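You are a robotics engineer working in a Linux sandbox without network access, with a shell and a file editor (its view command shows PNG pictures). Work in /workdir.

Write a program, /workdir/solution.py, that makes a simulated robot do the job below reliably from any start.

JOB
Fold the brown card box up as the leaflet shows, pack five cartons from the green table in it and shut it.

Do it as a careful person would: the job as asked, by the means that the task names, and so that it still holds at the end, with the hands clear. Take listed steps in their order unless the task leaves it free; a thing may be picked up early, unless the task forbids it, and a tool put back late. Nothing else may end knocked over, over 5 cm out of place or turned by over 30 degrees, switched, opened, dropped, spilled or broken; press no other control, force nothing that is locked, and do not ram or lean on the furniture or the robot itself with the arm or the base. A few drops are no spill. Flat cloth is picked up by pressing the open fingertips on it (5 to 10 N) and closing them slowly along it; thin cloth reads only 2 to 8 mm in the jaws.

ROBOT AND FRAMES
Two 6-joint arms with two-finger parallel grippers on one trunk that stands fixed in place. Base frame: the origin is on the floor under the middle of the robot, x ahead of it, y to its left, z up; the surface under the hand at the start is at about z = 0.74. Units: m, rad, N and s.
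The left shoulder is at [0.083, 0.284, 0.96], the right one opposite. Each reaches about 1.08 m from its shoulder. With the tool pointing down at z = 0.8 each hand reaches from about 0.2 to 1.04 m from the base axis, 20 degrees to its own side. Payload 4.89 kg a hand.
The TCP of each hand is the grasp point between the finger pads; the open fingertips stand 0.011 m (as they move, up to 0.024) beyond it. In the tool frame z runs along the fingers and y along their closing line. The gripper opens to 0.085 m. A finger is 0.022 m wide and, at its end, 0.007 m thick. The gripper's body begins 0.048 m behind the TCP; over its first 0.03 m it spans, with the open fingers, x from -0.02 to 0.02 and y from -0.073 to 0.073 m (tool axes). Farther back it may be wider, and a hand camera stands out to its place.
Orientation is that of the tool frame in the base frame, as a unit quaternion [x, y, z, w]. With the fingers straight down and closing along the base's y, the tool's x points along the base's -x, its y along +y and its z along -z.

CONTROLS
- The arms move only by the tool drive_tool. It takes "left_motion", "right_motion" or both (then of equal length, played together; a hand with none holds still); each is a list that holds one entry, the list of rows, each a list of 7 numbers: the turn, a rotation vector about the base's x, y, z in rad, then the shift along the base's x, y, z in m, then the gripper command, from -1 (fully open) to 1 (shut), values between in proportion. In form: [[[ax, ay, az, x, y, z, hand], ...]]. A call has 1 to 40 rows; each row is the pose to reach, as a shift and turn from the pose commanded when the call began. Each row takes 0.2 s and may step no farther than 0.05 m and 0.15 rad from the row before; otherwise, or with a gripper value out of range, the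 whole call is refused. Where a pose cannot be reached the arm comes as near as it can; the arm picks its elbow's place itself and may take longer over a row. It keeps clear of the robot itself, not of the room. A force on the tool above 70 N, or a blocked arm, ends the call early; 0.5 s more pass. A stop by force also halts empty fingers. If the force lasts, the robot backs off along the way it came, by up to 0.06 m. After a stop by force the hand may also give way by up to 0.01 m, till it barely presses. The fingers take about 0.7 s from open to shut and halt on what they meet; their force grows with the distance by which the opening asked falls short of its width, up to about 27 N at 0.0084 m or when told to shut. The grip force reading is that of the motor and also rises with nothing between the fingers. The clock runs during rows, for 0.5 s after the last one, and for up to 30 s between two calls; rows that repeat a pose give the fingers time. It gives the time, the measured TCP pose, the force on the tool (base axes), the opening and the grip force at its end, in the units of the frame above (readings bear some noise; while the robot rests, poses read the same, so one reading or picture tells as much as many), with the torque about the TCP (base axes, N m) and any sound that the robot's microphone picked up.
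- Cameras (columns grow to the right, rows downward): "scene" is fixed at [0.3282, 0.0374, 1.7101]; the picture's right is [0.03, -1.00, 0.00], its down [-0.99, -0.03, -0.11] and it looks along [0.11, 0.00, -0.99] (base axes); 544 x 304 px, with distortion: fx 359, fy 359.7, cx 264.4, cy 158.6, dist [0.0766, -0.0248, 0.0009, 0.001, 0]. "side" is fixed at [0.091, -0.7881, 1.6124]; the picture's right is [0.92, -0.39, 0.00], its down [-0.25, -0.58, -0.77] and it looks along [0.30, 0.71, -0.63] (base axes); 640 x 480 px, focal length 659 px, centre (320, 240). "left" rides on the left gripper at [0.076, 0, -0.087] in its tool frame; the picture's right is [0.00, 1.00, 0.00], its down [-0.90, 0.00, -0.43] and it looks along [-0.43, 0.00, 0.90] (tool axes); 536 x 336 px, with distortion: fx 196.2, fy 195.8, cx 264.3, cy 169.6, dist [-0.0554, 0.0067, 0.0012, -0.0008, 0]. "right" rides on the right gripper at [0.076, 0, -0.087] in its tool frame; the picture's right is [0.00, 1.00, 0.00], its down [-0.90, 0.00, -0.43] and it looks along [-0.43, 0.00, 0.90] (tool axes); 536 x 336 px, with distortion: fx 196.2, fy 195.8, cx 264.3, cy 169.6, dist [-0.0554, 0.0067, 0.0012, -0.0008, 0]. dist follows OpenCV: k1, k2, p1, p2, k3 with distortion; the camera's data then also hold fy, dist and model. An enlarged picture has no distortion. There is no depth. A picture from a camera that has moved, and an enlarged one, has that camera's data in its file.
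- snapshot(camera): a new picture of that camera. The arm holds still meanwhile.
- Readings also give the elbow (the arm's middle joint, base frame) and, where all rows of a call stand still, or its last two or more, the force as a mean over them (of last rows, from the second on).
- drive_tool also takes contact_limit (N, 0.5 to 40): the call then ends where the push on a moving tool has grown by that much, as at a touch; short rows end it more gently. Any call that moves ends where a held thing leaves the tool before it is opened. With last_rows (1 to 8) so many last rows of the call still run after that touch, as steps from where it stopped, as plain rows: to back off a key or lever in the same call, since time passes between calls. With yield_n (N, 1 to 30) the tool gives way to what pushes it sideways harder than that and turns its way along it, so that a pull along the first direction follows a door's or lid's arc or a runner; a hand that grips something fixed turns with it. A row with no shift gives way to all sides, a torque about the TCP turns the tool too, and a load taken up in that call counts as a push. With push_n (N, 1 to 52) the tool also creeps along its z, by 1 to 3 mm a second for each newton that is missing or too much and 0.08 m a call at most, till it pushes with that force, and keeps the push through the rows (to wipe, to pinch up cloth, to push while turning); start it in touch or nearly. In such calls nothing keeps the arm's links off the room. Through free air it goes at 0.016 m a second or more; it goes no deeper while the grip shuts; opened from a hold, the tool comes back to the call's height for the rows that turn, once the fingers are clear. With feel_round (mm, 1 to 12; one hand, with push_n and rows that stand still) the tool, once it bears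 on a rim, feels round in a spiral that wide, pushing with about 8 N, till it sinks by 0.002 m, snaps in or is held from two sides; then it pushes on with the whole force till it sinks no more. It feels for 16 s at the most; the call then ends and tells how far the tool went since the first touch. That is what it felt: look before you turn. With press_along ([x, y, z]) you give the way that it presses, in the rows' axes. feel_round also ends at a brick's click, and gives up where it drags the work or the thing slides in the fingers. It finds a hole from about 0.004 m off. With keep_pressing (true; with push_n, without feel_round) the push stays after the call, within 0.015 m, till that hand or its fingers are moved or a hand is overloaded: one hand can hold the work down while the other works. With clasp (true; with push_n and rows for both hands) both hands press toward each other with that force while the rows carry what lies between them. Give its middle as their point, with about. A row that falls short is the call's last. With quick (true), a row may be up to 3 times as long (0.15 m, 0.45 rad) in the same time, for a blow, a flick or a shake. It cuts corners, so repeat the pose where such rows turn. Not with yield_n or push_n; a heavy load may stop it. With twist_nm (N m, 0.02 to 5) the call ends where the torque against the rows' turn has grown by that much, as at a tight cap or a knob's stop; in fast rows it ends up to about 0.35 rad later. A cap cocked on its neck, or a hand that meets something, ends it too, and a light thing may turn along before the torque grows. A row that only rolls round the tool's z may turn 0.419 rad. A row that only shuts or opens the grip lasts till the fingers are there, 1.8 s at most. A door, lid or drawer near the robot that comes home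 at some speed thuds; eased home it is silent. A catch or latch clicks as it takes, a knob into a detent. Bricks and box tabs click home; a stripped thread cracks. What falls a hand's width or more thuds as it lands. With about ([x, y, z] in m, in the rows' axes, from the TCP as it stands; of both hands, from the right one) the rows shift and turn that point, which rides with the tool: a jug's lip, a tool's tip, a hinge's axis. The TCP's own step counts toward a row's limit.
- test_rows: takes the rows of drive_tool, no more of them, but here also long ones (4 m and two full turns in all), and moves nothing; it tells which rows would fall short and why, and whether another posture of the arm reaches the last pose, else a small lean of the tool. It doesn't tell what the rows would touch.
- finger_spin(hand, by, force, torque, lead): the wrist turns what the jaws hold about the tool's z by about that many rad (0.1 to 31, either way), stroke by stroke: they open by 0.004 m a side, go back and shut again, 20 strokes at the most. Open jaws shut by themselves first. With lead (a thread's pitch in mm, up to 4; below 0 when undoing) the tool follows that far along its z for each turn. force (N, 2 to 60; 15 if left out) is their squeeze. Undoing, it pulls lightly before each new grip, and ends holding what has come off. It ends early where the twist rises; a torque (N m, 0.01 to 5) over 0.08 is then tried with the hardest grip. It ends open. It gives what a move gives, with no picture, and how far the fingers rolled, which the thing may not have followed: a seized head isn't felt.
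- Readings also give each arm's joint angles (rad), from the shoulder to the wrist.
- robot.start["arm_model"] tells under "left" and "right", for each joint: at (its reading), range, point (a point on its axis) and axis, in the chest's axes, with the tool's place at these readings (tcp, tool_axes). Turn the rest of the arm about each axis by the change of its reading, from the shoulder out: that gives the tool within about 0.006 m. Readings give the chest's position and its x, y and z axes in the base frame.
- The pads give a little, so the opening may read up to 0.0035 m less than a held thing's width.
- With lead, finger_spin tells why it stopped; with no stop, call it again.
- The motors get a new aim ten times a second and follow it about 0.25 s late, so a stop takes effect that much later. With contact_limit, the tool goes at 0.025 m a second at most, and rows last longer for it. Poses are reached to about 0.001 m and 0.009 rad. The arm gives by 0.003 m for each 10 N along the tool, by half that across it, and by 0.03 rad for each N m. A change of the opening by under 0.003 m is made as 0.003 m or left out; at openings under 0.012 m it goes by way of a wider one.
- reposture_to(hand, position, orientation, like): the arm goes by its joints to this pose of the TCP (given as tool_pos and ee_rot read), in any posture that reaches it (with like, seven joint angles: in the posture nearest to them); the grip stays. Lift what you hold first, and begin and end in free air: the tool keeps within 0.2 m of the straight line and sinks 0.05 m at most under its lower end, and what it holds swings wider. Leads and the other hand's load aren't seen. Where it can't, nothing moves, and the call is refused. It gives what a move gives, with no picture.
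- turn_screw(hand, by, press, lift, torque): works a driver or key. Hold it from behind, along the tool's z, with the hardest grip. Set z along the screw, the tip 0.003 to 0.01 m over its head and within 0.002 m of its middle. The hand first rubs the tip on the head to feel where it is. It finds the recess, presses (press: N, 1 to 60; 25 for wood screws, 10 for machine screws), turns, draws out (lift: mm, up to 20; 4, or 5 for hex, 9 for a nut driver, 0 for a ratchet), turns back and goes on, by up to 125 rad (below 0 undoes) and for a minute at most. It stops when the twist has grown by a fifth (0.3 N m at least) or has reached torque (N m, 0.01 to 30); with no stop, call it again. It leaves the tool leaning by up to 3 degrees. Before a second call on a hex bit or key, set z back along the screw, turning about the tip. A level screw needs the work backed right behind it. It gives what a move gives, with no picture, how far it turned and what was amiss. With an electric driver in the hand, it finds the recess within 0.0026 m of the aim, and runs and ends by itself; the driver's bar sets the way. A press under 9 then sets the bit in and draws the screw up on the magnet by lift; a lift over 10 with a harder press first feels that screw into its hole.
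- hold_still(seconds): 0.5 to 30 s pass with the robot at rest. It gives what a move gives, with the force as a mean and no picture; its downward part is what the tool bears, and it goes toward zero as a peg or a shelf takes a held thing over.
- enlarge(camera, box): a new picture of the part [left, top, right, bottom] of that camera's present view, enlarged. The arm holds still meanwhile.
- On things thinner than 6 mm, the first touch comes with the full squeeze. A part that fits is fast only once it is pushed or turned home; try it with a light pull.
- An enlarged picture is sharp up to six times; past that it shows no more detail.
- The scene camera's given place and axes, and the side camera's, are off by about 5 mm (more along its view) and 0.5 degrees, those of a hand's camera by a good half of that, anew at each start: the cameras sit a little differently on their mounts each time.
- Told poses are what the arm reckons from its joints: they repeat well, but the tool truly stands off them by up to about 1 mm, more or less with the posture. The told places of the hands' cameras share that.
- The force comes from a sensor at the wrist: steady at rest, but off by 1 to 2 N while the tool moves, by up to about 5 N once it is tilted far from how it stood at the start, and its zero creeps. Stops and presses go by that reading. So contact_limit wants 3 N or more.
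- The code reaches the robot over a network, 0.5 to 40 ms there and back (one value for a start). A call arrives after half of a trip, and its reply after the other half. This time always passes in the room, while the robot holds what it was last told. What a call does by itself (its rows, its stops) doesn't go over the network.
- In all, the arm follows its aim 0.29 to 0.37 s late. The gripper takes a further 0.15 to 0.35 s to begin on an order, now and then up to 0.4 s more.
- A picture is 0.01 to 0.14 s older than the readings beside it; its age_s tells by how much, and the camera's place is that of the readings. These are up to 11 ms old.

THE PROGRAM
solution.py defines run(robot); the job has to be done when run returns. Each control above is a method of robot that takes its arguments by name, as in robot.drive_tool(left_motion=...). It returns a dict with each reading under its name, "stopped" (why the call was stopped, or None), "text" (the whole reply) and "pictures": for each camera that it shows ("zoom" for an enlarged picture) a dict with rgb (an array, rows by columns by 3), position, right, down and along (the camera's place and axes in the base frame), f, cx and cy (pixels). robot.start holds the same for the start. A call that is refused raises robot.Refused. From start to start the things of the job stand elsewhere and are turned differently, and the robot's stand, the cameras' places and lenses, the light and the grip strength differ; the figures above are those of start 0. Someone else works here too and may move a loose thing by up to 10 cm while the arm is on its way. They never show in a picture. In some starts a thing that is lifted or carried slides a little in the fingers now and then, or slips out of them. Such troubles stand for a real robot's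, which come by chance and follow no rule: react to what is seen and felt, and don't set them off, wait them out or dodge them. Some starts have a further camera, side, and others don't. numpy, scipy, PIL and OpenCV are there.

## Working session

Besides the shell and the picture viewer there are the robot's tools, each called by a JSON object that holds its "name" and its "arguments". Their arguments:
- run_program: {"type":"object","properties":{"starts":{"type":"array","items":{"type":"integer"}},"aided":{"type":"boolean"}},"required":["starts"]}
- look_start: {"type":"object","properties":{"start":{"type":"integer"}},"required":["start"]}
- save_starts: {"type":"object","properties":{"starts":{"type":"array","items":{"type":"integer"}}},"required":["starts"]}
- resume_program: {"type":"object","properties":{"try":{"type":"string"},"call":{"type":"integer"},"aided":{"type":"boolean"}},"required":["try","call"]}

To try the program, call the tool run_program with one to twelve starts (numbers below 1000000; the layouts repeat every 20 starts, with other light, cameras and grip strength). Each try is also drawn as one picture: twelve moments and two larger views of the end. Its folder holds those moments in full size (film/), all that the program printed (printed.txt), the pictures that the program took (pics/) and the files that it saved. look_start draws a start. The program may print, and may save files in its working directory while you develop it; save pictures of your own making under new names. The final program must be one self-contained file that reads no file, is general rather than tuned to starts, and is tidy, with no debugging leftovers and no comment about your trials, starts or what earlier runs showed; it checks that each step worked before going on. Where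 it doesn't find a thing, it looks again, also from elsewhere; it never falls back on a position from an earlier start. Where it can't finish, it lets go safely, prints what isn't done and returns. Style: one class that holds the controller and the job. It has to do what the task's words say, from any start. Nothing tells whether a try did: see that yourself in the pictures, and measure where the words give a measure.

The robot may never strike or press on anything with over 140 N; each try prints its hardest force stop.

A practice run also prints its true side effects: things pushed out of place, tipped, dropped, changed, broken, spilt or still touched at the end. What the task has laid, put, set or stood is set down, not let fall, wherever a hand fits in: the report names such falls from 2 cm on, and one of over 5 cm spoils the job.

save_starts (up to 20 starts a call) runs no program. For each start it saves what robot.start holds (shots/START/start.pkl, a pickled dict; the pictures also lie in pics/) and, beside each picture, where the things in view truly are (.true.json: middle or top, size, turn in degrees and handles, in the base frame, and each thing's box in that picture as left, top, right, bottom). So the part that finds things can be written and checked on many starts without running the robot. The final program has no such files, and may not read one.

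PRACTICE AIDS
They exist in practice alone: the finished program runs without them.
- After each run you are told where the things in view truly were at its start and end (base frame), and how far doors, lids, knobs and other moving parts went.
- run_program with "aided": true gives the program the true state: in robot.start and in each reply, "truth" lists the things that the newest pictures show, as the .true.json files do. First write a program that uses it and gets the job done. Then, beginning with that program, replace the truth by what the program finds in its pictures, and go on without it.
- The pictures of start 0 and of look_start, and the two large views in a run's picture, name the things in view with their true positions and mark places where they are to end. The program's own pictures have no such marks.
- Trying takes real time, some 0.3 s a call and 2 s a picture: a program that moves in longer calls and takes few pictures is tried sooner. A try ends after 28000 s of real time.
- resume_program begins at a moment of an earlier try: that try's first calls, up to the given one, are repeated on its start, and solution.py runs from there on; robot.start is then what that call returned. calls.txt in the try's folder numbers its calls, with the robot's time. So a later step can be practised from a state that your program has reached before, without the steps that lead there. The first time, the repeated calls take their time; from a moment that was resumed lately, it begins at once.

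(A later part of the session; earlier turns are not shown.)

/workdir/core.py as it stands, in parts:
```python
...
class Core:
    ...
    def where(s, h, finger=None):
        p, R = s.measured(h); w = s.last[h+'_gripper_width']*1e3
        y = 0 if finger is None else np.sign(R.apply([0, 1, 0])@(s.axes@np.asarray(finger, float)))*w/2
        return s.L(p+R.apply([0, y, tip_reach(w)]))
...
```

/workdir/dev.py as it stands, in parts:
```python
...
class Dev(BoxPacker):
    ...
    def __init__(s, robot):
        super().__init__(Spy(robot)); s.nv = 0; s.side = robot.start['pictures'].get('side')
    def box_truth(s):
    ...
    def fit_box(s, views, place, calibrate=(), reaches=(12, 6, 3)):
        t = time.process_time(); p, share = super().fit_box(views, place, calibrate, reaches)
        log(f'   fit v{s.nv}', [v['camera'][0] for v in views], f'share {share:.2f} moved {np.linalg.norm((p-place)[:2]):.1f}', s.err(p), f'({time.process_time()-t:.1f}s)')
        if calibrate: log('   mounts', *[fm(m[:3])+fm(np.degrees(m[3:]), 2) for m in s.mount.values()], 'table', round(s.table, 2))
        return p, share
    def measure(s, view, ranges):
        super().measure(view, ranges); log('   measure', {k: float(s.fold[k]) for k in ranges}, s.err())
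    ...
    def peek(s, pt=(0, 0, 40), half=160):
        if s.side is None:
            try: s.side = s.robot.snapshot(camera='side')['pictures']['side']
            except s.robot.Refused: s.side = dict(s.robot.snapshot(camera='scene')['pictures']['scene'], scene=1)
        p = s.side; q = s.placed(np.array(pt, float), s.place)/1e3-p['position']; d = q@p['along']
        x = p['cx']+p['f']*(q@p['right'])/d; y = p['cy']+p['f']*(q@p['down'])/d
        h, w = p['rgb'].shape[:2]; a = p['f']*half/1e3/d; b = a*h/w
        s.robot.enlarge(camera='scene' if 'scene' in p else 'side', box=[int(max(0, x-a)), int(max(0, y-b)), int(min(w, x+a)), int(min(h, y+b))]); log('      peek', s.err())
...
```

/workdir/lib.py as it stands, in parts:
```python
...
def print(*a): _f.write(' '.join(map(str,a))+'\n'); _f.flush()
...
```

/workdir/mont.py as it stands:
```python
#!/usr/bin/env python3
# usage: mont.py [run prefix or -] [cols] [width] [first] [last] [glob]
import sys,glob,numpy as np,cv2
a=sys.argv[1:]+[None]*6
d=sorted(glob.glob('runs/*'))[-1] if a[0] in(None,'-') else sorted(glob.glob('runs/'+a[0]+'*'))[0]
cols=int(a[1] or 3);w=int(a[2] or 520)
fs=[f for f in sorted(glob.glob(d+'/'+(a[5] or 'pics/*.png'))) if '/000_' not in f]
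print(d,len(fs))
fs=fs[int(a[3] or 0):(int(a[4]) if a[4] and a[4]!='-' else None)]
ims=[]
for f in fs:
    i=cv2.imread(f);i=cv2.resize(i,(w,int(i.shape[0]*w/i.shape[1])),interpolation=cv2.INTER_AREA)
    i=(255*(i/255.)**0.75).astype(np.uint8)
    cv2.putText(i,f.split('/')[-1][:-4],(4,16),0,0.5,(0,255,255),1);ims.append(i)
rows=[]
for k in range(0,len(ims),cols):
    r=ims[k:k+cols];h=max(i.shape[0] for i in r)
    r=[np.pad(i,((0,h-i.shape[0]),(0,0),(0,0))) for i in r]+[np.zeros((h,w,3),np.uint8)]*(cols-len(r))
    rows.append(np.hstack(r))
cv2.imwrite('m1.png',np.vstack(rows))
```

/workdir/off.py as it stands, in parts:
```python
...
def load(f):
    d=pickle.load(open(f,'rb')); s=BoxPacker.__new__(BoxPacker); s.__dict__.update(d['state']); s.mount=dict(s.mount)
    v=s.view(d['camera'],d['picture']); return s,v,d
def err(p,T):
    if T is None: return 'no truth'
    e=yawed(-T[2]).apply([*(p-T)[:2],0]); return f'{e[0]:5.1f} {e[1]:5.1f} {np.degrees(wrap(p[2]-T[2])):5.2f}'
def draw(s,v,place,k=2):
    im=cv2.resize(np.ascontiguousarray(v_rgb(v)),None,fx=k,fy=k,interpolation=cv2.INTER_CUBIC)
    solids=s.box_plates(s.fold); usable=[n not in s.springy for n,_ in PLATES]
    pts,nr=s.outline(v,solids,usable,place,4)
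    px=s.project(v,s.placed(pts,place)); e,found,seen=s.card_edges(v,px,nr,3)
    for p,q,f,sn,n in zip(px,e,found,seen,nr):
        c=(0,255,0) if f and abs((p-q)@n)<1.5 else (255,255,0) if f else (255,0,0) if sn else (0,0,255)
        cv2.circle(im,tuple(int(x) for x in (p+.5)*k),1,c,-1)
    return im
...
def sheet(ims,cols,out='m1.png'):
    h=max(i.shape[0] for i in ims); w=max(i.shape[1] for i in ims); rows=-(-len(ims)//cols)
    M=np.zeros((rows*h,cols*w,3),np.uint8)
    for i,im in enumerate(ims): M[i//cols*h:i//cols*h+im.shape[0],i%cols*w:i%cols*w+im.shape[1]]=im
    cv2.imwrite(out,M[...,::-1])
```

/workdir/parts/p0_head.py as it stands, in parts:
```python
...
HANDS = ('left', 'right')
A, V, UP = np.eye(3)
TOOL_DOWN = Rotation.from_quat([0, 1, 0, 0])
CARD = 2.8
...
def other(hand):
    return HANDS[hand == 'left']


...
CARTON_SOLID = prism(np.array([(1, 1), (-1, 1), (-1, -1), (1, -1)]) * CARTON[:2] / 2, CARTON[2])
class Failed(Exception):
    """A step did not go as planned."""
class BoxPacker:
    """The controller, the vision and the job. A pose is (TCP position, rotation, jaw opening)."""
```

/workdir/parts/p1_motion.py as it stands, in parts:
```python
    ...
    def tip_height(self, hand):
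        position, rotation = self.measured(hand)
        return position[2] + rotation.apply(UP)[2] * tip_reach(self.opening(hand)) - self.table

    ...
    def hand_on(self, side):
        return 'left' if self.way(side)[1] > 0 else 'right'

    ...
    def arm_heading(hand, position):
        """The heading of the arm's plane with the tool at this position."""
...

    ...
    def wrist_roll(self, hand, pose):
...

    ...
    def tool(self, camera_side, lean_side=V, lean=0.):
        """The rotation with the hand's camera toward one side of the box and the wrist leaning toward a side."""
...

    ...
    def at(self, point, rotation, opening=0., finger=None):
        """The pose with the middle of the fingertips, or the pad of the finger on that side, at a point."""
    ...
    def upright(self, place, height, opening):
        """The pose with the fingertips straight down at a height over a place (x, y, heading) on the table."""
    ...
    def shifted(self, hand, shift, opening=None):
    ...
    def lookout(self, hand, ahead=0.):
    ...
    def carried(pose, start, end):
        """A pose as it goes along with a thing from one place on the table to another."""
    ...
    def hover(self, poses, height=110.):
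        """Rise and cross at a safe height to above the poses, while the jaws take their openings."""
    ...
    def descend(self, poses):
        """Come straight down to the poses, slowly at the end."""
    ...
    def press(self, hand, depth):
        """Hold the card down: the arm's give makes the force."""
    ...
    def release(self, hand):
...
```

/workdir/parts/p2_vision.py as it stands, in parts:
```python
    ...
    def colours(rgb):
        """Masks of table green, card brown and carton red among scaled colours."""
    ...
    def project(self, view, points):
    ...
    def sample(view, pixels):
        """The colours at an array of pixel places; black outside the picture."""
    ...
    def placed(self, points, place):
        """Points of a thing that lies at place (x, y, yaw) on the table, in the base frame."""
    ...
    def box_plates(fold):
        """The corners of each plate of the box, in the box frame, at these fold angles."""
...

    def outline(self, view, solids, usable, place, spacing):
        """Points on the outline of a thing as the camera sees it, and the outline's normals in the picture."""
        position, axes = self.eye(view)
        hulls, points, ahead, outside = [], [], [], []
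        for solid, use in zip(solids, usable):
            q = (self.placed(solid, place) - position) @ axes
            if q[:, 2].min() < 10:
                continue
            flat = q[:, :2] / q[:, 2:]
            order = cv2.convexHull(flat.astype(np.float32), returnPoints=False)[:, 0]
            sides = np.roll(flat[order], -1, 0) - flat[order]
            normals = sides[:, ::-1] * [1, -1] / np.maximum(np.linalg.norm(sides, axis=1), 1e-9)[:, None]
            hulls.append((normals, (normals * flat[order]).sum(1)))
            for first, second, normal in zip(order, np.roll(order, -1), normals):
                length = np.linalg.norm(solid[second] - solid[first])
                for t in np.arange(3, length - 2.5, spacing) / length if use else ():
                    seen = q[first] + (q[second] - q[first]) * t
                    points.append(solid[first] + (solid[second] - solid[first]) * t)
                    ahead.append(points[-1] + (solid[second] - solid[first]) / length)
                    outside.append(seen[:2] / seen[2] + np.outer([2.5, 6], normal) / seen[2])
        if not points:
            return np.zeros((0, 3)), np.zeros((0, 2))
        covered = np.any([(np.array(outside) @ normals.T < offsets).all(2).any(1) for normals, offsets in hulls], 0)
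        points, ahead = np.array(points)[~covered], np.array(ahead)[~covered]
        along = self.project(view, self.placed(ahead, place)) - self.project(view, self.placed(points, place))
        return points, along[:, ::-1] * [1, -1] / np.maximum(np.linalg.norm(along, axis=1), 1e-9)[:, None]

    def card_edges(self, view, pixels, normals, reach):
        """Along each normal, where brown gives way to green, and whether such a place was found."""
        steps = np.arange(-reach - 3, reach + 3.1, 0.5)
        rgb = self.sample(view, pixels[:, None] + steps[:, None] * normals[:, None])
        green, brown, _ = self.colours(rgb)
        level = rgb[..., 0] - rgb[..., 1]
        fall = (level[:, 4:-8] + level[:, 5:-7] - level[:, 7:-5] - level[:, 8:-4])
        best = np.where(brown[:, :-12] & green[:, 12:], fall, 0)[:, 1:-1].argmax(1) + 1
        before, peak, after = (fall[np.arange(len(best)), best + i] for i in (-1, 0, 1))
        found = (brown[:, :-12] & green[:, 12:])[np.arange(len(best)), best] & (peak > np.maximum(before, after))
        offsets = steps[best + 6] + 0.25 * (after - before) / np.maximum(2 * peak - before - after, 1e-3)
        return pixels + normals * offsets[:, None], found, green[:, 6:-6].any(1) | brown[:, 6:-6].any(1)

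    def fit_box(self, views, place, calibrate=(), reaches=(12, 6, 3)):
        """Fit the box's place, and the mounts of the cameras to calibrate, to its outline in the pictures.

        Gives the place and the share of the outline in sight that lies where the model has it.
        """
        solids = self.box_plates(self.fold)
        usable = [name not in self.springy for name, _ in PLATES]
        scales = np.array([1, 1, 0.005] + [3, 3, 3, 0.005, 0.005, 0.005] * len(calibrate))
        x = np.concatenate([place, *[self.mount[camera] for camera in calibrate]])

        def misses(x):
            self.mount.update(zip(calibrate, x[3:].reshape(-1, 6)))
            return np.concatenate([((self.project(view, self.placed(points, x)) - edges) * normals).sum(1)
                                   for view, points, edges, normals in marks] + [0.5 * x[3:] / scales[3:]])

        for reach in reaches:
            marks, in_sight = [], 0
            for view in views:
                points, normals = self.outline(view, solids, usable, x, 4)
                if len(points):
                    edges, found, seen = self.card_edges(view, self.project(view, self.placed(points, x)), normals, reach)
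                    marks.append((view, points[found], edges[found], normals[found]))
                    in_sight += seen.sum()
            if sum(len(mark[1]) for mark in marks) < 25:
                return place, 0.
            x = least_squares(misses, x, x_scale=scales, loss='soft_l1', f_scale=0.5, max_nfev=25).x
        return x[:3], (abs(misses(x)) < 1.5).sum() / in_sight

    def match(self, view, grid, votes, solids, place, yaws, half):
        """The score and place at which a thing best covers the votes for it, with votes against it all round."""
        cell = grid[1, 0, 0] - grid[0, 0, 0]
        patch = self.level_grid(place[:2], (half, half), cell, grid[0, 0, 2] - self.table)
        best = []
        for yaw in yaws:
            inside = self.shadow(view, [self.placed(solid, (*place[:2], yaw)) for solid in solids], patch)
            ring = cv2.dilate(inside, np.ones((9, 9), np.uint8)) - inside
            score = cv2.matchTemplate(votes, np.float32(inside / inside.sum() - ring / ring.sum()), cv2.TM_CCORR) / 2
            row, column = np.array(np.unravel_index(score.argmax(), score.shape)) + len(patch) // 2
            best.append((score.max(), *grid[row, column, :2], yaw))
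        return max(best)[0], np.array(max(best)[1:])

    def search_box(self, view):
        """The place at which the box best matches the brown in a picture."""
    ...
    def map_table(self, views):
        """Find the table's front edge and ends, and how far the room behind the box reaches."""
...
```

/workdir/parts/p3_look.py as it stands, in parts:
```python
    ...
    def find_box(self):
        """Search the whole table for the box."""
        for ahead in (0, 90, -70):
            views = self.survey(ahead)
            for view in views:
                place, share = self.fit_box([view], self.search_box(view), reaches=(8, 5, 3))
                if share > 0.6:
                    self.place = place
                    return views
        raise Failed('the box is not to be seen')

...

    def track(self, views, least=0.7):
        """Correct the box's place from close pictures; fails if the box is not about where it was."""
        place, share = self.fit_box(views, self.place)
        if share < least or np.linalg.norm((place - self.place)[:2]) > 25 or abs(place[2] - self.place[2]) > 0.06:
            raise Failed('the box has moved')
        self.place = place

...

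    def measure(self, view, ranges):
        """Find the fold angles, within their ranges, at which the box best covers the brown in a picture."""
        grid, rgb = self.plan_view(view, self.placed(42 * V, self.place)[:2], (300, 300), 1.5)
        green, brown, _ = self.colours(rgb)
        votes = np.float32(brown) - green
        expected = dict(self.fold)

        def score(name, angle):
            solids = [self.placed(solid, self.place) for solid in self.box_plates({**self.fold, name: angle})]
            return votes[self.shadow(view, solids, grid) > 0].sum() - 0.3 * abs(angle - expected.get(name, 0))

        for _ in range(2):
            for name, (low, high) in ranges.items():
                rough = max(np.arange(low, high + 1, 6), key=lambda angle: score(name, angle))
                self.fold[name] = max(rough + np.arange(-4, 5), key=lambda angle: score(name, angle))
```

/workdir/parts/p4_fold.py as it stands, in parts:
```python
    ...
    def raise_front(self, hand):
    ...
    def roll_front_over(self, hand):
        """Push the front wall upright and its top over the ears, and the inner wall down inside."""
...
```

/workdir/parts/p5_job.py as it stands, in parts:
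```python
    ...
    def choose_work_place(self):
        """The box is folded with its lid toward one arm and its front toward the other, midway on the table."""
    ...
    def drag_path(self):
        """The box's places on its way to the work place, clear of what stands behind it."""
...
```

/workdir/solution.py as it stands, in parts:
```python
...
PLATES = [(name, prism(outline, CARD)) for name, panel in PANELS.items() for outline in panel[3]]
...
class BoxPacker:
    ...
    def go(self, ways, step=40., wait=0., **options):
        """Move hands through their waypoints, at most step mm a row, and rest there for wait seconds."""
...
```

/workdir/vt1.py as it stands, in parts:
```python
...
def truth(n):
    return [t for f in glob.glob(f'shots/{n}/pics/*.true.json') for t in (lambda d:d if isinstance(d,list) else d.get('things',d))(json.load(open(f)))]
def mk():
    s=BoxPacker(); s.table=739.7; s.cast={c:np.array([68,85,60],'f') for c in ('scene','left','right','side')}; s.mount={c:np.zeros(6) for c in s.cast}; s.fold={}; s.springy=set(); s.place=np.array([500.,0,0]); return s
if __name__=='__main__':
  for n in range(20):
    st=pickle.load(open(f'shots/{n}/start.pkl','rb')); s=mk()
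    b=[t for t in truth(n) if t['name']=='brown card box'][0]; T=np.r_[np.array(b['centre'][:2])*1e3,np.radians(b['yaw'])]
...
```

```bash
cd /workdir && cat > mk3.py <<'EOF'
#!/usr/bin/env python3
# mk3.py <run prefix> <call> <experiment file>: dev build that resumes with the saved state; the file defines go(s)
import sys, glob, base64, subprocess
run, call, exp = sys.argv[1:4]
f = glob.glob(f'runs/{run}*/state_*_{call}.pkl')[0]
src = ''.join(open(p).read() for p in sorted(glob.glob('parts/p*.py'))) + open('dev.py').read()
src += f"\nimport base64\nSTATE = pickle.loads(base64.b64decode('{base64.b64encode(open(f,'rb').read()).decode()}'))\n" + open(exp).read()
src += f"\ndef run(robot):\n    s = Dev(robot); s.__dict__.update(STATE); s.aim = dict(s.goal); s.robot.n = {call}; go(s)\n"
open('solution.py', 'w').write(src); subprocess.check_call(['python3', '-m', 'py_compile', 'solution.py'])
EOF
chmod +x mk3.py
python3 - <<'EOF'
import re
p='/workdir/dev.py'; s=open(p).read()
s=s.replace("s.side = robot.start['pictures'].get('side')","s.side = (robot.start.get('pictures') or {}).get('side')")
open(p,'w').write(s)
p='/workdir/parts/p2_vision.py'; s=open(p).read()
old=s[s.index("    def card_edges"):s.index("    def match(self")]
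new='''    def card_edges(self, view, pixels, normals, reach):
        """Along each normal, where brown gives way to green, and whether such a place was found."""
        steps = np.arange(-reach - 3, reach + 3.1, 0.5)
        rgb = self.sample(view, pixels[:, None] + steps[:, None] * normals[:, None])
        green, brown, _ = self.colours(rgb)
        level = rgb[..., 0] - rgb[..., 1]
        fall = (level[:, 4:-8] + level[:, 5:-7] - level[:, 7:-5] - level[:, 8:-4])
        best = np.where(brown[:, :-12] & green[:, 12:], fall, 0)[:, 1:-1].argmax(1) + 1
        before, peak, after = (fall[np.arange(len(best)), best + i] for i in (-1, 0, 1))
        found = (brown[:, :-12] & green[:, 12:])[np.arange(len(best)), best] & (peak > np.maximum(before, after))
        offsets = steps[best + 6] + 0.25 * (after - before) / np.maximum(2 * peak - before - after, 1e-3)
        return pixels + normals * offsets[:, None], found

    def agreement(self, views, place):
        """The share of the box's outline that pictures bear out, along that axis of the box where it is least."""
        right, wrong = np.zeros(2), np.zeros(2)
        for view in views:
            points, normals = self.outline(view, place)
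            if len(points):
                pixels, *moved = (self.project(view, self.placed(points + way, place)) for way in (0, A, V))
                weights = np.square(((moved - pixels) * normals).sum(2))
                weights /= weights.sum(0) + 1e-6
                green, brown, _ = self.colours(self.sample(view, pixels[:, None] + [[-4], [4]] * normals[:, None]))
                right += weights @ (brown[:, 0] & green[:, 1])
                wrong += weights @ (green[:, 0] | brown[:, 1])
        return min(right / (right + wrong + 2))

    def fit_box(self, views, place, calibrate=(), reaches=(12, 6, 3)):
        """Fit the box's place, and the mounts of the cameras to calibrate, to its outline in the pictures."""
        def misses(x):
            self.mount.update(zip(calibrate, x[3:].reshape(-1, 6)))
            return np.concatenate([((self.project(view, self.placed(points, x)) - edges) * normals).sum(1)
                                   for view, points, edges, normals in marks] + [0.5 * x[3:] / scales[3:]])

        scales = np.array([1, 1, 0.005] + [3, 3, 3, 0.005, 0.005, 0.005] * len(calibrate))
        x = np.concatenate([place, *[self.mount[camera] for camera in calibrate]])
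        for reach in reaches:
            marks = []
            for view in views:
                points, normals = self.outline(view, x)
                if len(points):
                    edges, found = self.card_edges(view, self.project(view, self.placed(points, x)), normals, reach)
                    marks.append((view, points[found], edges[found], normals[found]))
            if sum(len(mark[1]) for mark in marks) < 25:
                break
            x = least_squares(misses, x, x_scale=scales, loss='soft_l1', f_scale=0.5, max_nfev=25).x
        return x[:3]

'''
s=s.replace(old,new)
s=s.replace('''    def outline(self, view, solids, usable, place, spacing):
        """Points on the outline of a thing as the camera sees it, and the outline's normals in the picture."""''','''    def outline(self, view, place):
        """Points on the outline of the box's settled panels as a camera sees it, and its normals in the picture."""''')
s=s.replace("for solid, use in zip(solids, usable):","for solid, (name, _) in zip(self.box_plates(self.fold), PLATES):")
s=s.replace("for t in np.arange(3, length - 2.5, spacing) / length if use else ():","for t in np.arange(3, length - 2.5, 4) / length if name not in self.springy else ():")
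open(p,'w').write(s)
p='/workdir/off.py'; s=open(p).read()
s=s.replace("pts,nr=s.outline(v,solids,usable,place,4)","pts,nr=s.outline(v,place)").replace("e,found,seen=s.card_edges(v,px,nr,3)","e,found=s.card_edges(v,px,nr,3); g,b,_=s.colours(s.sample(v,px[:,None]+[[-4],[4]]*nr[:,None])); seen=g[:,0]|b[:,1]")
open(p,'w').write(s)
EOF
cat > ot1.py <<'EOF'
exec(open('off.py').read())
rng=np.random.default_rng(0)
for r in sys.argv[1:]:
  fs=sorted(glob.glob(f'runs/{r}/v*.pkl')); L=[load(f) for f in fs]; i=0
  while i<len(L):
    s,v,d=L[i]; vs=[v]; f=fs[i]; i+=1
    if 'survey' in d['by'] or 'pick_carton' in d['by'] or 'calibrate' in d['by']: continue
    if 'approach' in d['by'] and i<len(L) and L[i][2]['call']==d['call']+1 and 'approach' in L[i][2]['by']: vs.append(L[i][1]); d=L[i][2]; i+=1
    p=s.fit_box(vs,s.place); sh=s.agreement(vs,p); bad=[]; ok=0
    for _ in range(30):
        a=rng.uniform(0,6.28) if rng.random()<.5 else s.place[2]+rng.integers(4)*np.pi/2; m=rng.uniform(5,100)
        q0=s.place+[m*np.cos(a),m*np.sin(a),rng.normal()*.03]; q=s.fit_box(vs,q0)
        if np.linalg.norm((q-p)[:2])>4 or abs(q[2]-p[2])>.03: bad.append((round(s.agreement(vs,q),2),round(np.linalg.norm((q-p)[:2]))))
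        else: ok+=1
    print(f[5:],len(vs),[b for b in d['by'] if b[0]!='<'][:2],f'{sh:.2f}',err(p,d['true_place']),'ok',ok,'worst',[(float(a),int(b)) for a,b in sorted(bad)[-3:]])
EOF
python3 ot1.py 035_start14 035_start2
```

```text
035_start14/v022.pkl 2 ['approach', 'fold_panel'] 0.95   0.2  -1.0 -0.24 ok 7 worst [(0.17, 73), (0.2, 77), (0.2, 79)]
035_start14/v024.pkl 2 ['approach', 'fold_panel'] 0.95  -0.3  -1.1 -0.19 ok 9 worst [(0.29, 4), (0.35, 9), (0.36, 9)]
035_start14/v026.pkl 1 ['overhead', 'sides'] 0.96  -0.0  -1.9 -0.11 ok 5 worst [(0.15, 30), (0.16, 28), (0.34, 26)]
035_start14/v030.pkl 1 ['approach', 'drag_box'] 0.91   0.6  -1.5 -0.12 ok 9 worst [(0.05, 55), (0.06, 59), (0.06, 97)]
035_start14/v034.pkl 1 ['approach', 'drag_box'] 0.92   0.6  -1.5 -0.13 ok 8 worst [(0.06, 46), (0.08, 16), (0.09, 71)]
035_start14/v038.pkl 1 ['approach', 'drag_box'] 0.94   0.7  -1.7 -0.15 ok 9 worst [(0.11, 13), (0.11, 60), (0.11, 63)]
035_start14/v042.pkl 2 ['approach', 'fold_ears'] 0.96  -0.6  -1.0 -0.19 ok 10 worst [(0.07, 31), (0.08, 34), (0.09, 40)]
035_start14/v044.pkl 2 ['approach', 'fold_ears'] 0.99  -0.6   0.6 -0.05 ok 14 worst [(0.14, 62), (0.17, 36), (0.21, 42)]
035_start14/v046.pkl 1 ['overhead', 'ears'] 0.96  -0.9   0.0  0.02 ok 14 worst [(0.02, 43), (0.02, 86), (0.06, 32)]
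035_start14/v047.pkl 2 ['approach', 'fold_front'] 0.73  -0.4  -1.1 -0.12 ok 17 worst [(0.05, 77), (0.26, 28), (0.58, 3)]
035_start14/v049.pkl 1 ['overhead', 'front'] 0.95  -0.6  -0.5  0.11 ok 4 worst [(0.02, 71), (0.02, 91), (0.03, 37)]
035_start14/v050.pkl 2 ['approach', 'fold_panel'] 0.99  -0.7   0.5 -0.18 ok 20 worst [(0.03, 94), (0.04, 83), (0.07, 66)]
035_start14/v052.pkl 2 ['approach', 'fold_panel'] 0.98  -0.9   0.1 -0.16 ok 10 worst [(0.07, 7), (0.08, 66), (0.08, 66)]
035_start14/v054.pkl 2 ['approach', 'fold_panel'] 0.98   0.0   0.5  0.03 ok 6 worst [(0.04, 25), (0.04, 25), (0.04, 27)]
035_start14/v056.pkl 1 ['overhead', 'lid_panels'] 0.50  -1.0   0.9  0.03 ok 6 worst [(0.08, 35), (0.09, 7), (0.17, 59)]
035_start14/v060.pkl 1 ['overhead', 'lid_panels'] 0.64  -1.0  -0.1  0.00 ok 3 worst [(0.06, 31), (0.11, 27), (0.15, 33)]
035_start14/v064.pkl 1 ['overhead', 'lid_panels'] 0.67  -1.5  -1.1 -0.32 ok 9 worst [(0.13, 78), (0.51, 6), (0.65, 5)]
035_start14/v068.pkl 1 ['overhead', 'lid_panels'] 0.40  -1.3   1.2 -0.14 ok 7 worst [(0.0, 90), (0.04, 28), (0.05, 18)]
035_start2/v030.pkl 2 ['approach', 'fold_panel'] 0.97   1.1  -0.4  0.32 ok 7 worst [(0.1, 69), (0.11, 27), (0.18, 7)]
035_start2/v032.pkl 2 ['approach', 'fold_panel'] 0.97   0.7   0.3  0.19 ok 8 worst [(0.14, 79), (0.23, 35), (0.36, 14)]
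035_start2/v034.pkl 1 ['overhead', 'sides'] 0.95   0.6   0.4  0.22 ok 8 worst [(0.05, 54), (0.06, 30), (0.08, 60)]
035_start2/v038.pkl 1 ['approach', 'drag_box'] 0.92  -0.1   0.6  0.04 ok 7 worst [(0.28, 13), (0.3, 14), (0.42, 5)]
035_start2/v039.pkl 2 ['approach', 'fold_ears'] 0.94   0.6  -2.5  0.30 ok 8 worst [(0.12, 66), (0.24, 23), (0.25, 22)]
035_start2/v041.pkl 2 ['approach', 'fold_ears'] 0.95   0.4  -1.1  0.26 ok 16 worst [(0.15, 11), (0.17, 54), (0.25, 33)]
035_start2/v043.pkl 1 ['overhead', 'ears'] 0.96   0.4  -0.9  0.30 ok 11 worst [(0.01, 75), (0.01, 79), (0.01, 94)]
035_start2/v044.pkl 2 ['approach', 'fold_front'] 0.75   0.7  -2.8  0.25 ok 14 worst [(0.37, 6), (0.55, 4), (0.56, 4)]
035_start2/v049.pkl 2 ['approach', 'fold_front'] 0.77   0.5  -2.6  0.28 ok 9 worst [(0.38, 6), (0.53, 5), (0.61, 5)]
035_start2/v054.pkl 2 ['approach', 'fold_front'] 0.75   0.5  -2.7  0.28 ok 15 worst [(0.58, 4), (0.59, 5), (0.63, 4)]
035_start2/v059.pkl 2 ['approach', 'fold_front'] 0.77   0.7  -2.9  0.24 ok 10 worst [(0.57, 4), (0.58, 5), (0.59, 5)]
```

```bash
cd /workdir && python3 - <<'EOF'
p='parts/p3_look.py'; s=open(p).read()
s=s.replace('''                place, share = self.fit_box([view], self.search_box(view), reaches=(8, 5, 3))
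                if share > 0.6:
''','''                place = self.fit_box([view], self.search_box(view), reaches=(8, 5, 3))
                if self.agreement([view], place) > 0.6:
''')
old=s[s.index("    def track("):s.index("    def measure(")]
new='''    def track(self, views):
        """Correct the box's place from close pictures; fails if the box is not about where it was."""
        place = self.fit_box(views, self.place)
        if self.agreement(views, place) < 0.55 or np.linalg.norm((place - self.place)[:2]) > 25 or abs(place[2] - self.place[2]) > 0.06:
            raise Failed('the box has moved')
        self.place = place

    def approach(self, poses, height=110.):
        """Bring the hands over their poses at the box, look again, and come down."""
        self.hover(poses, height)
        before = self.place
        self.track([self.view(hand) for hand in poses])
        self.descend({hand: self.carried(pose, before, self.place) for hand, pose in poses.items()})

    def feel_table(self):
        """Find the table's height by a touch on the blank."""
        hand = 'left' if self.place[1] > 0 else 'right'
        self.approach({hand: self.at(18 * UP, TOOL_DOWN)})
        self.go({hand: self.shifted(hand, -36 * UP)}, step=1.5, contact_limit=5)
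        if not self.reply['stopped']:
            raise Failed('the table was not felt')
        self.go({hand: self.shifted(hand, -2 * UP)}, step=1, wait=0.4)
        self.table += self.tip_height(hand) - CARD

    def calibrate(self):
        """Find how the cameras sit on their mounts, from views of the flat blank from all round."""
        self.mount = {camera: np.zeros(6) for camera in self.mount}
        views = self.find_box()[:1]
        self.map_table(views)
        middle = self.placed(42 * V, self.place)
        middle[0] = min(middle[0], self.back_limit[abs(self.table_y - middle[1]) < 200].min() - 200)
        for hand in HANDS:
            for roll, height in ((0, 90), (1.7, 150), (-1.7, 150)):
                pose = self.upright((*middle[:2], self.arm_heading(hand, middle) + roll), height, 85)
                self.hover({hand: pose, other(hand): self.lookout(other(hand))}, 90)
                views.append(self.view(hand))
            self.hover({hand: self.lookout(hand)})
        self.place = self.fit_box(views, self.place, tuple(self.mount), (14, 9, 5, 3))
        for view in views:
            if self.agreement([view], self.place) < 0.7:
                raise Failed('the views of the blank disagree')
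        place = self.place
        self.feel_table()
        self.fit_box(views, place, tuple(self.mount), (5, 3))

    def overhead(self):
        """A picture from straight over the box, after which the box's place is up to date."""
        hand = self.hand_on(-V)
        rotation = min((self.tool(side, side, -15) for side in (A, -A)),
                       key=lambda rotation: self.wrist_roll(hand, self.at(60 * V, rotation)))
        position = self.placed(60 * V + 280 * UP, self.place) - rotation.apply([76, 0, -87])
        self.hover({other(hand): self.lookout(other(hand))}, 135)
        self.hover({hand: (position, rotation, 0.)}, 135)
        view = self.view(hand)
        self.track([view])
        return view

'''
s=s.replace(old,new); open(p,'w').write(s)
p='parts/p5_job.py'; s=open(p).read()
import re
s=re.sub(r'self\.overhead\(\d+\)','self.overhead()',s)
open(p,'w').write(s)
p='dev.py'; s=open(p).read()
s=s.replace("p, share = super().fit_box(views, place, calibrate, reaches)","p = super().fit_box(views, place, calibrate, reaches); share = s.agreement(views, p)").replace("        return p, share\n","        return p\n")
open(p,'w').write(s)
EOF
cat > x1.py <<'EOF'
def go(s):
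    hand, holder = s.hand_on(-V), s.hand_on(V)
    s.approach({holder: s.at((0, 40, 16), s.tool(V, V, 35)), hand: s.at((100, -15, 80), s.tool(-V, -V, 15))})
    s.press(holder, 22)
    s.springy |= {'front', 'top', 'inner'}
    pk = lambda: s.peek((0, -40, 40), 150)
    def square(to):
        rotation = s.tool(-V, -V, 15)
        for k in (1, -1):
            outside = s.at((128 * k, -15, 28), rotation)
            s.hover({hand: outside}, 100); s.descend({hand: outside})
            s.go({hand: s.at((to * k, -15, 28), rotation)}, step=4, wait=1); pk()
            s.go({hand: s.at((122 * k, -15, 32), rotation)}, step=5); pk()
    pk(); square(107.5)
    s.raise_front(hand); pk()
    square(107.5)
    s.film = ('roll_front_over',)
    s.roll_front_over(hand)
    s.release(holder)
    s.fold.update(front=89.4, top=85, inner=94)
    s.measure(s.overhead(), {'front': (0, 90)})
EOF
./mk3.py 035_start14 173 x1.py
```

```text
(no output)
```

{"name": "resume_program", "arguments": {"try": "035_start14", "call": 173, "aided": true}}

```text
start 14: the program ran to its end; ended at 506 s after 68 calls; force stops 0; side effects: none; picture: runs/036_start14/film.png
truly, at the start (base frame, m): brown card box middle [0.545, -0.071, 0.741], turned -86.0 degrees; carton middle [0.485, 0.217, 0.751], turned -31.0 degrees; brown card box inside top [0.546, -0.071, 0.743], turned -86.0 degrees; carton middle [0.656, 0.24, 0.751], turned -30.0 degrees; carton middle [0.602, -0.372, 0.751], turned -33.0 degrees; carton middle [0.624, -0.258, 0.751], turned 27.0 degrees; carton middle [0.653, 0.136, 0.751], turned -16.0 degrees; brown card box left side middle [0.537, 0.047, 0.741], turned to 0.0 degrees (shut 90.0, open 0.0); brown card box left back ear middle [0.613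, 0.052, 0.741], turned to 0.0 degrees (shut 90.0, open 0.0); brown card box left front ear middle [0.457, 0.042, 0.741], turned to -0.0 degrees (shut 90.0, open 0.0); brown card box left lid wing middle [0.689, 0.046, 0.741], turned to 0.0 degrees (shut 90.0, open 0.0); brown card box back wall middle [0.622, -0.066, 0.741], turned to -0.0 degrees (shut 90.0, open 0.0); brown card box front wall middle [0.467, -0.076, 0.741], turned to -0.0 degrees (shut 90.0, open 0.0); brown card box right back ear middle [0.629, -0.185, 0.741], turned to 0.0 degrees (shut 90.0, open 0.0); brown card box wall top middle [0.442, -0.078, 0.741], turned to -0.0 degrees (shut 90.0, open 0.0); brown card box right lid wing middle [0.703, -0.169, 0.741], turned to 0.0 degrees (shut 90.0, open 0.0)
truly, at the end (base frame, m): brown card box middle [0.541, -0.04, 0.741], turned 0.0 degrees; carton middle [0.652, -0.304, 0.751], turned 0.0 degrees; brown card box inside top [0.541, -0.039, 0.743], turned 0.0 degrees; carton middle [0.671, 0.28, 0.751], turned 0.0 degrees; carton middle [0.46, 0.296, 0.751], turned 0.0 degrees; carton middle [0.775, 0.268, 0.751], turned 0.0 degrees; carton middle [0.602, -0.372, 0.751], turned -33.0 degrees; brown card box right back ear middle [0.612, 0.012, 0.764], turned to 87.9 degrees (shut 90.0, open 0.0); brown card box right side middle [0.638, -0.041, 0.764], turned to 90.2 degrees (shut 90.0, open 0.0); brown card box wall top middle [0.541, -0.092, 0.787], turned to 87.3 degrees (shut 90.0, open 0.0); brown card box back wall middle [0.542, 0.037, 0.741], turned to 0.0 degrees (shut 90.0, open 0.0); brown card box right front ear middle [0.609, -0.092, 0.764], turned to 89.6 degrees (shut 90.0, open 0.0); brown card box inner wall middle [0.541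, -0.088, 0.765], turned to 91.8 degrees (shut 90.0, open 0.0); brown card box left back ear middle [0.47, 0.012, 0.764], turned to 88.5 degrees (shut 90.0, open 0.0); brown card box front wall middle [0.541, -0.095, 0.764], turned to 89.3 degrees (shut 90.0, open 0.0); brown card box lid middle [0.542, 0.109, 0.742], turned to 0.1 degrees (shut 90.0, open 0.0)
truly, parts that move: brown card box left side turns from 90 (shut) to 0 (open) degrees: 0 at the start, 0 to 149.9 on the way, 90.2 at the end; brown card box left back ear turns from 90 (shut) to 0 (open) degrees: 0 at the start, -41.9 to 150.9 on the way, 88.5 at the end; brown card box left front ear turns from 90 (shut) to 0 (open) degrees: -0 at the start, -42 to 134.2 on the way, 89.6 at the end; brown card box left lid wing turns from 90 (shut) to 0 (open) degrees: 0 at the start, 0 to 0.1 on the way, 0.1 at the end; brown card box back wall turns from 90 (shut) to 0 (open) degrees: -0 at the start, -0 to 1.1 on the way, 0 at the end; brown card box front wall turns from 90 (shut) to 0 (open) degrees: -0 at the start, -0 to 90.7 on the way, 89.3 at the end; brown card box right back ear turns from 90 (shut) to 0 (open) degrees: 0 at the start, -43.3 to 148.7 on the way, 87.9 at the end; brown card box wall top turns from 90 (shut) to 0 (open) degrees: -0 at the start, -0 to 98.7 on the way, 87.3 at the end
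```

```bash
cd /workdir && ./lg 036 | cut -c1-220; ./mont.py - 4 480 0 16 'pics/*zoom.png'
```

```text
   fit v2 ['l', 'r'] share 0.70 moved 1.2 err [-0.3 -1.1] -0.09 tilt 0 lbe=88 lfe=79 ls=83 rbe=88 rfe=79 rs=84 (0.2s)
#178 t=389 press:271 |l [1 40 9] e[0.8 0.2 14.6] F[-8 1 37] w0.0
      peek err [-0.5 -1.1] -0.18 tilt 0 lbe=88 lfe=79 ls=83 rbe=88 rfe=79 rs=84
#183 t=396 square:1207 |l F[-5 0 37] |r [110 -15 28] e[2.3 0.1 0.0] F[6 -1 -2] w0.0
      peek err [-1.0 -0.8] 0.08 tilt 0 lbe=88 lfe=79 ls=83 rbe=88 rfe=79 rs=92
#185 t=397 square:1208 |l F[-4 0 36] |r [123 -15 31] F[1 -1 0] w0.0
      peek err [-1.3 -0.8] 0.04 tilt 0 lbe=88 lfe=79 ls=83 rbe=88 rfe=79 rs=90
#189 t=404 square:1207 |l F[-3 -1 36] |r [-108 -15 28] F[-2 0 0] w0.0
      peek err [-1.7 -0.7] -0.09 tilt 0 lbe=88 lfe=79 ls=92 rbe=88 rfe=79 rs=90
#191 t=406 square:1208 |l F[-3 -0 36] |r [-121 -15 32] F[1 -1 0] w0.0
      peek err [-1.9 -0.5] -0.04 tilt 0 lbe=88 lfe=79 ls=90 rbe=88 rfe=79 rs=90
#195 t=414 catch_edge:621 |l F[-2 0 36] |r [1 -106 2] e[1.3 -3.4 0.8] F[1 -11 4] w85.5
#196 t=418 catch_edge:630 |l F[-2 1 36] |r [1 -104 19] e[0.9 -2.7 -0.4] F[1 -7 0] w85.5
#197 t=421 catch_edge:631 |l F[-2 2 36] |r [1 -112 5] F[0 -1 -0] w84.7
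#198 t=423 raise_front:757 |l F[-1 1 35] |r [1 -105 3] e[0.9 -2.7 0.4] F[-1 -9 2] w85.5
#199 t=429 raise_front:758 |l F[-1 2 36] |r [0 -36 86] F[2 -2 -0] w42.6
#201 t=434 raise_front:761 |l F[-1 2 36] |r [0 -84 56] F[0 -0 0] w84.7
      peek err [-2.1 -1.3] 0.06 tilt 0 fw=44 lbe=88 lfe=79 rbe=88 rfe=80
#205 t=443 square:1207 |l F[-1 1 36] |r [111 -16 28] e[3.3 -0.5 0.0] F[9 -1 -0] w0.0
      peek err [-2.2 -1.1] 0.17 tilt 0 fw=43 lbe=88 ls=82 rbe=88 rfe=88 rs=92
#207 t=445 square:1208 |l F[-1 1 36] |r [122 -16 32] F[1 -0 0] w0.0
      peek err [-1.9 -1.1] 0.20 tilt 0 fw=43 lbe=88 lfe=79 ls=82 rbe=88 rfe=86 rs=89
#211 t=452 square:1207 |l F[-1 1 35] |r [-107 -15 28] F[-2 -1 0] w0.0
      peek err [-2.4 -1.1] 0.28 tilt 0 fw=43 lbe=88 lfe=88 ls=92 rbe=88 rfe=86 rs=89
#213 t=453 square:1208 |l F[-1 0 35] |r [-121 -15 32] F[1 -0 -0] w0.0
      peek err [-2.4 -1.1] 0.28 tilt 0 fw=43 lbe=88 lfe=85 ls=89 rbe=88 rfe=86 rs=89
#217 t=461 roll_front_over:769 |l F[-1 1 36] |r [0 -55 82] F[1 -4 0] w0.0
      peek err [-2.3 -1.1] 0.25 tilt 0 fw=91 iw=7 lbe=88 lfe=90 rbe=88 rfe=90 wt=8
#219 t=463 roll_front_over:773 |l F[-0 1 35] |r [1 -21 61] F[2 -4 3] w0.0
      peek err [-2.3 -1.1] 0.25 tilt 0 fw=91 iw=13 lbe=88 lfe=90 rbe=88 rfe=90 wt=57
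#221 t=466 roll_front_over:773 |l F[-0 1 35] |r [1 -29 62] e[1.4 0.7 1.7] F[0 0 4] w0.0
      peek err [-2.3 -1.1] 0.25 tilt 0 fw=90 iw=9 lbe=88 lfe=90 rbe=88 rfe=90 wt=55
#223 t=468 roll_front_over:773 |l F[-0 1 35] |r [1 -40 59] F[2 -1 4] w0.0
      peek err [-2.3 -1.1] 0.25 tilt 0 fw=90 iw=7 lbe=88 lfe=90 rbe=88 rfe=90 wt=52
#225 t=470 roll_front_over:773 |l F[0 1 35] |r [1 -35 52] e[0.9 -1.7 6.1] F[-2 -9 15] w0.0
      peek err [-2.4 -1.1] 0.33 tilt 0 fw=91 iw=6 lbe=88 lfe=90 rbe=88 rfe=90 wt=71
#227 t=472 roll_front_over:773 |l F[-0 0 34] |r [2 -20 41] e[1.8 0.2 5.1] F[2 -2 11] w0.0
      peek err [-2.4 -1.1] 0.33 tilt 0 fw=91 iw=14 lbe=88 lfe=90 rbe=88 rfe=90 wt=99
#229 t=474 roll_front_over:773 |l F[-0 0 35] |r [2 -16 28] e[1.5 2.0 3.3] F[2 1 6] w0.0
      peek err [-2.4 -1.1] 0.33 tilt 0 fw=91 iw=36 lbe=88 lfe=90 rbe=88 rfe=90 wt=98
#231 t=476 press_home:781 |l [3 40 9] e[2.8 0.5 18.5] F[-2 0 45] w0.0 |r F[1 1 6]
#232 t=478 press_home:782 |l F[-2 1 45] |r [1 -11 5] e[0.8 1.8 1.1] F[1 2 1] w0.0
#233 t=484 press_home:783 |l F[-2 -6 45] |r [0 -38 5] e[0.3 7.2 -0.5] F[2 20 0] w0.0
#234 t=485 press_home:784 |l F[-1 -6 44] |r [1 -31 6] F[-0 -1 0] w0.0
#235 t=487 press_home:786 |l F[-1 -6 44] |r [1 -52 60] F[1 1 0] w0.0
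#236 t=492 press_home:787 |l F[0 -6 43] |r [1 -50 48] e[0.5 1.2 11.7] F[-8 -0 30] w0.0 TXT heard: click, click
#237 t=494 press_home:788 |l F[-1 -6 45] |r [1 -51 62] F[1 -0 0] w0.0
   fit v3 ['r'] share 0.97 moved 0.5 err [-0.8 -0.1] -0.01 tilt 0 fw=89 iw=92 lbe=88 rbe=88 rfe=90 rs=90 wt=87 (0.1s)
   measure {'front': 90.0} err [-0.8 -0.1] -0.01 tilt 0 fw=89 iw=92 lbe=88 rbe=88 rfe=90 rs=90 wt=87
runs/036_start14 17
```

View /workdir/m1.png

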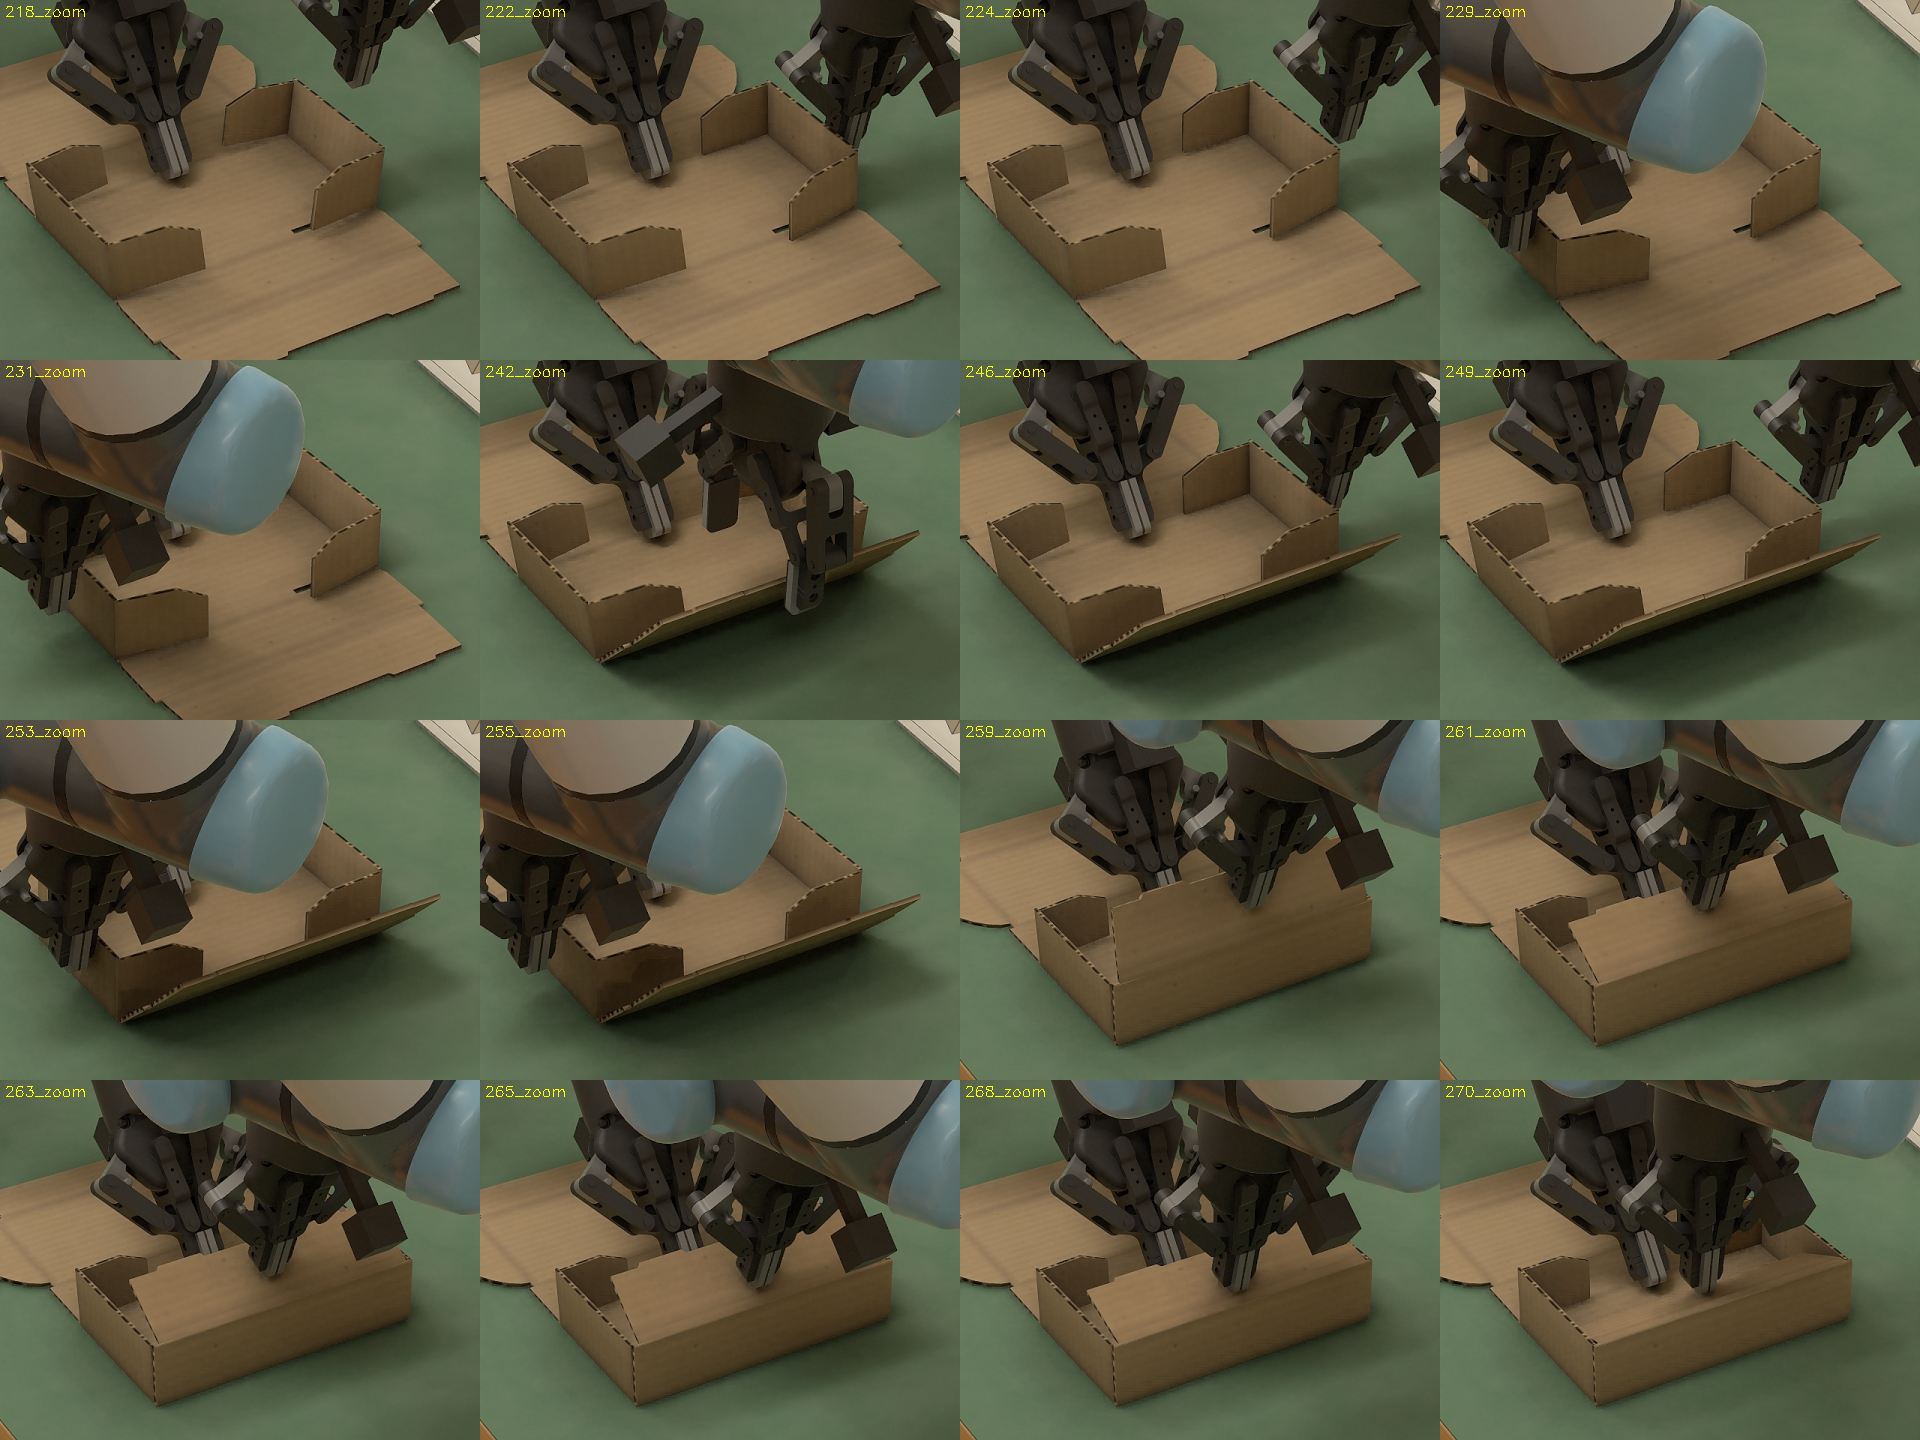

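```bash
cd /workdir
cat > ot3.py <<'EOF'
exec(open('off.py').read())
import json
def truth(n):
    return [t for f in glob.glob(f'shots/{n}/pics/*.true.json') for t in (lambda d:d if isinstance(d,list) else d.get('things',d))(json.load(open(f)))]
class R: pass
def mk(n):
    st=pickle.load(open(f'shots/{n}/start.pkl','rb')); r=R(); r.start=st; s=BoxPacker(r); T=truth(n)
    b=[t for t in T if t['name']=='brown card box'][0]; s.place=np.r_[np.array(b['centre'][:2])*1e3,np.radians(b['yaw'])]
    C={tuple(t['centre']):t for t in T if t['name']=='carton'}
    s.cartons=[np.r_[np.array(c[:2])*1e3,np.radians(t['yaw'])] for c,t in C.items()]
    s.map_table([s.view(c,st['pictures'][c]) for c in ('scene','left','right')]); s.choose_work_place(); return s,st
def plot(s,extra=None):
    im=np.full((330,640,3),255,np.uint8); P=lambda p:(int(320-p[1]/2.8),int(330-(p[0]-100)/2.8))
    cv2.rectangle(im,P((s.front_edge,s.ends[0])),P((1000,s.ends[1])),(190,230,190),-1)
    for y,x in zip(s.table_y,s.back_limit): cv2.line(im,P((x,y)),P((1000,y)),(150,150,150),2)
    if extra is not None:
        for p in extra: cv2.circle(im,P(p),1,(90,160,255),-1)
    for pl,c in [(p,(225,215,190)) for p in s.drag_path()]+[(s.work_place,(200,170,120)),(s.place,(150,110,60))]:
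        for so in s.box_plates({}): cv2.fillConvexPoly(im,cv2.convexHull(np.int32([P(p) for p in s.placed(so,pl)])),c)
    for c in s.cartons: cv2.fillConvexPoly(im,cv2.convexHull(np.int32([P(p) for p in s.placed(CARTON_SOLID,c)])),(220,0,0))
    for k in (1,-1): cv2.circle(im,P((83,284*k)),int(880/2.8),(0,0,255),1)
    return im
if __name__=='__main__':
  ims=[]
  for n in range(20):
    s,st=mk(n); im=plot(s); cv2.putText(im,str(n),(5,25),0,.8,(0,0,0),2); ims.append(im[:,40:600])
  sheet(ims,4)
EOF
python3 ot3.py
```

```text
(no output)
```

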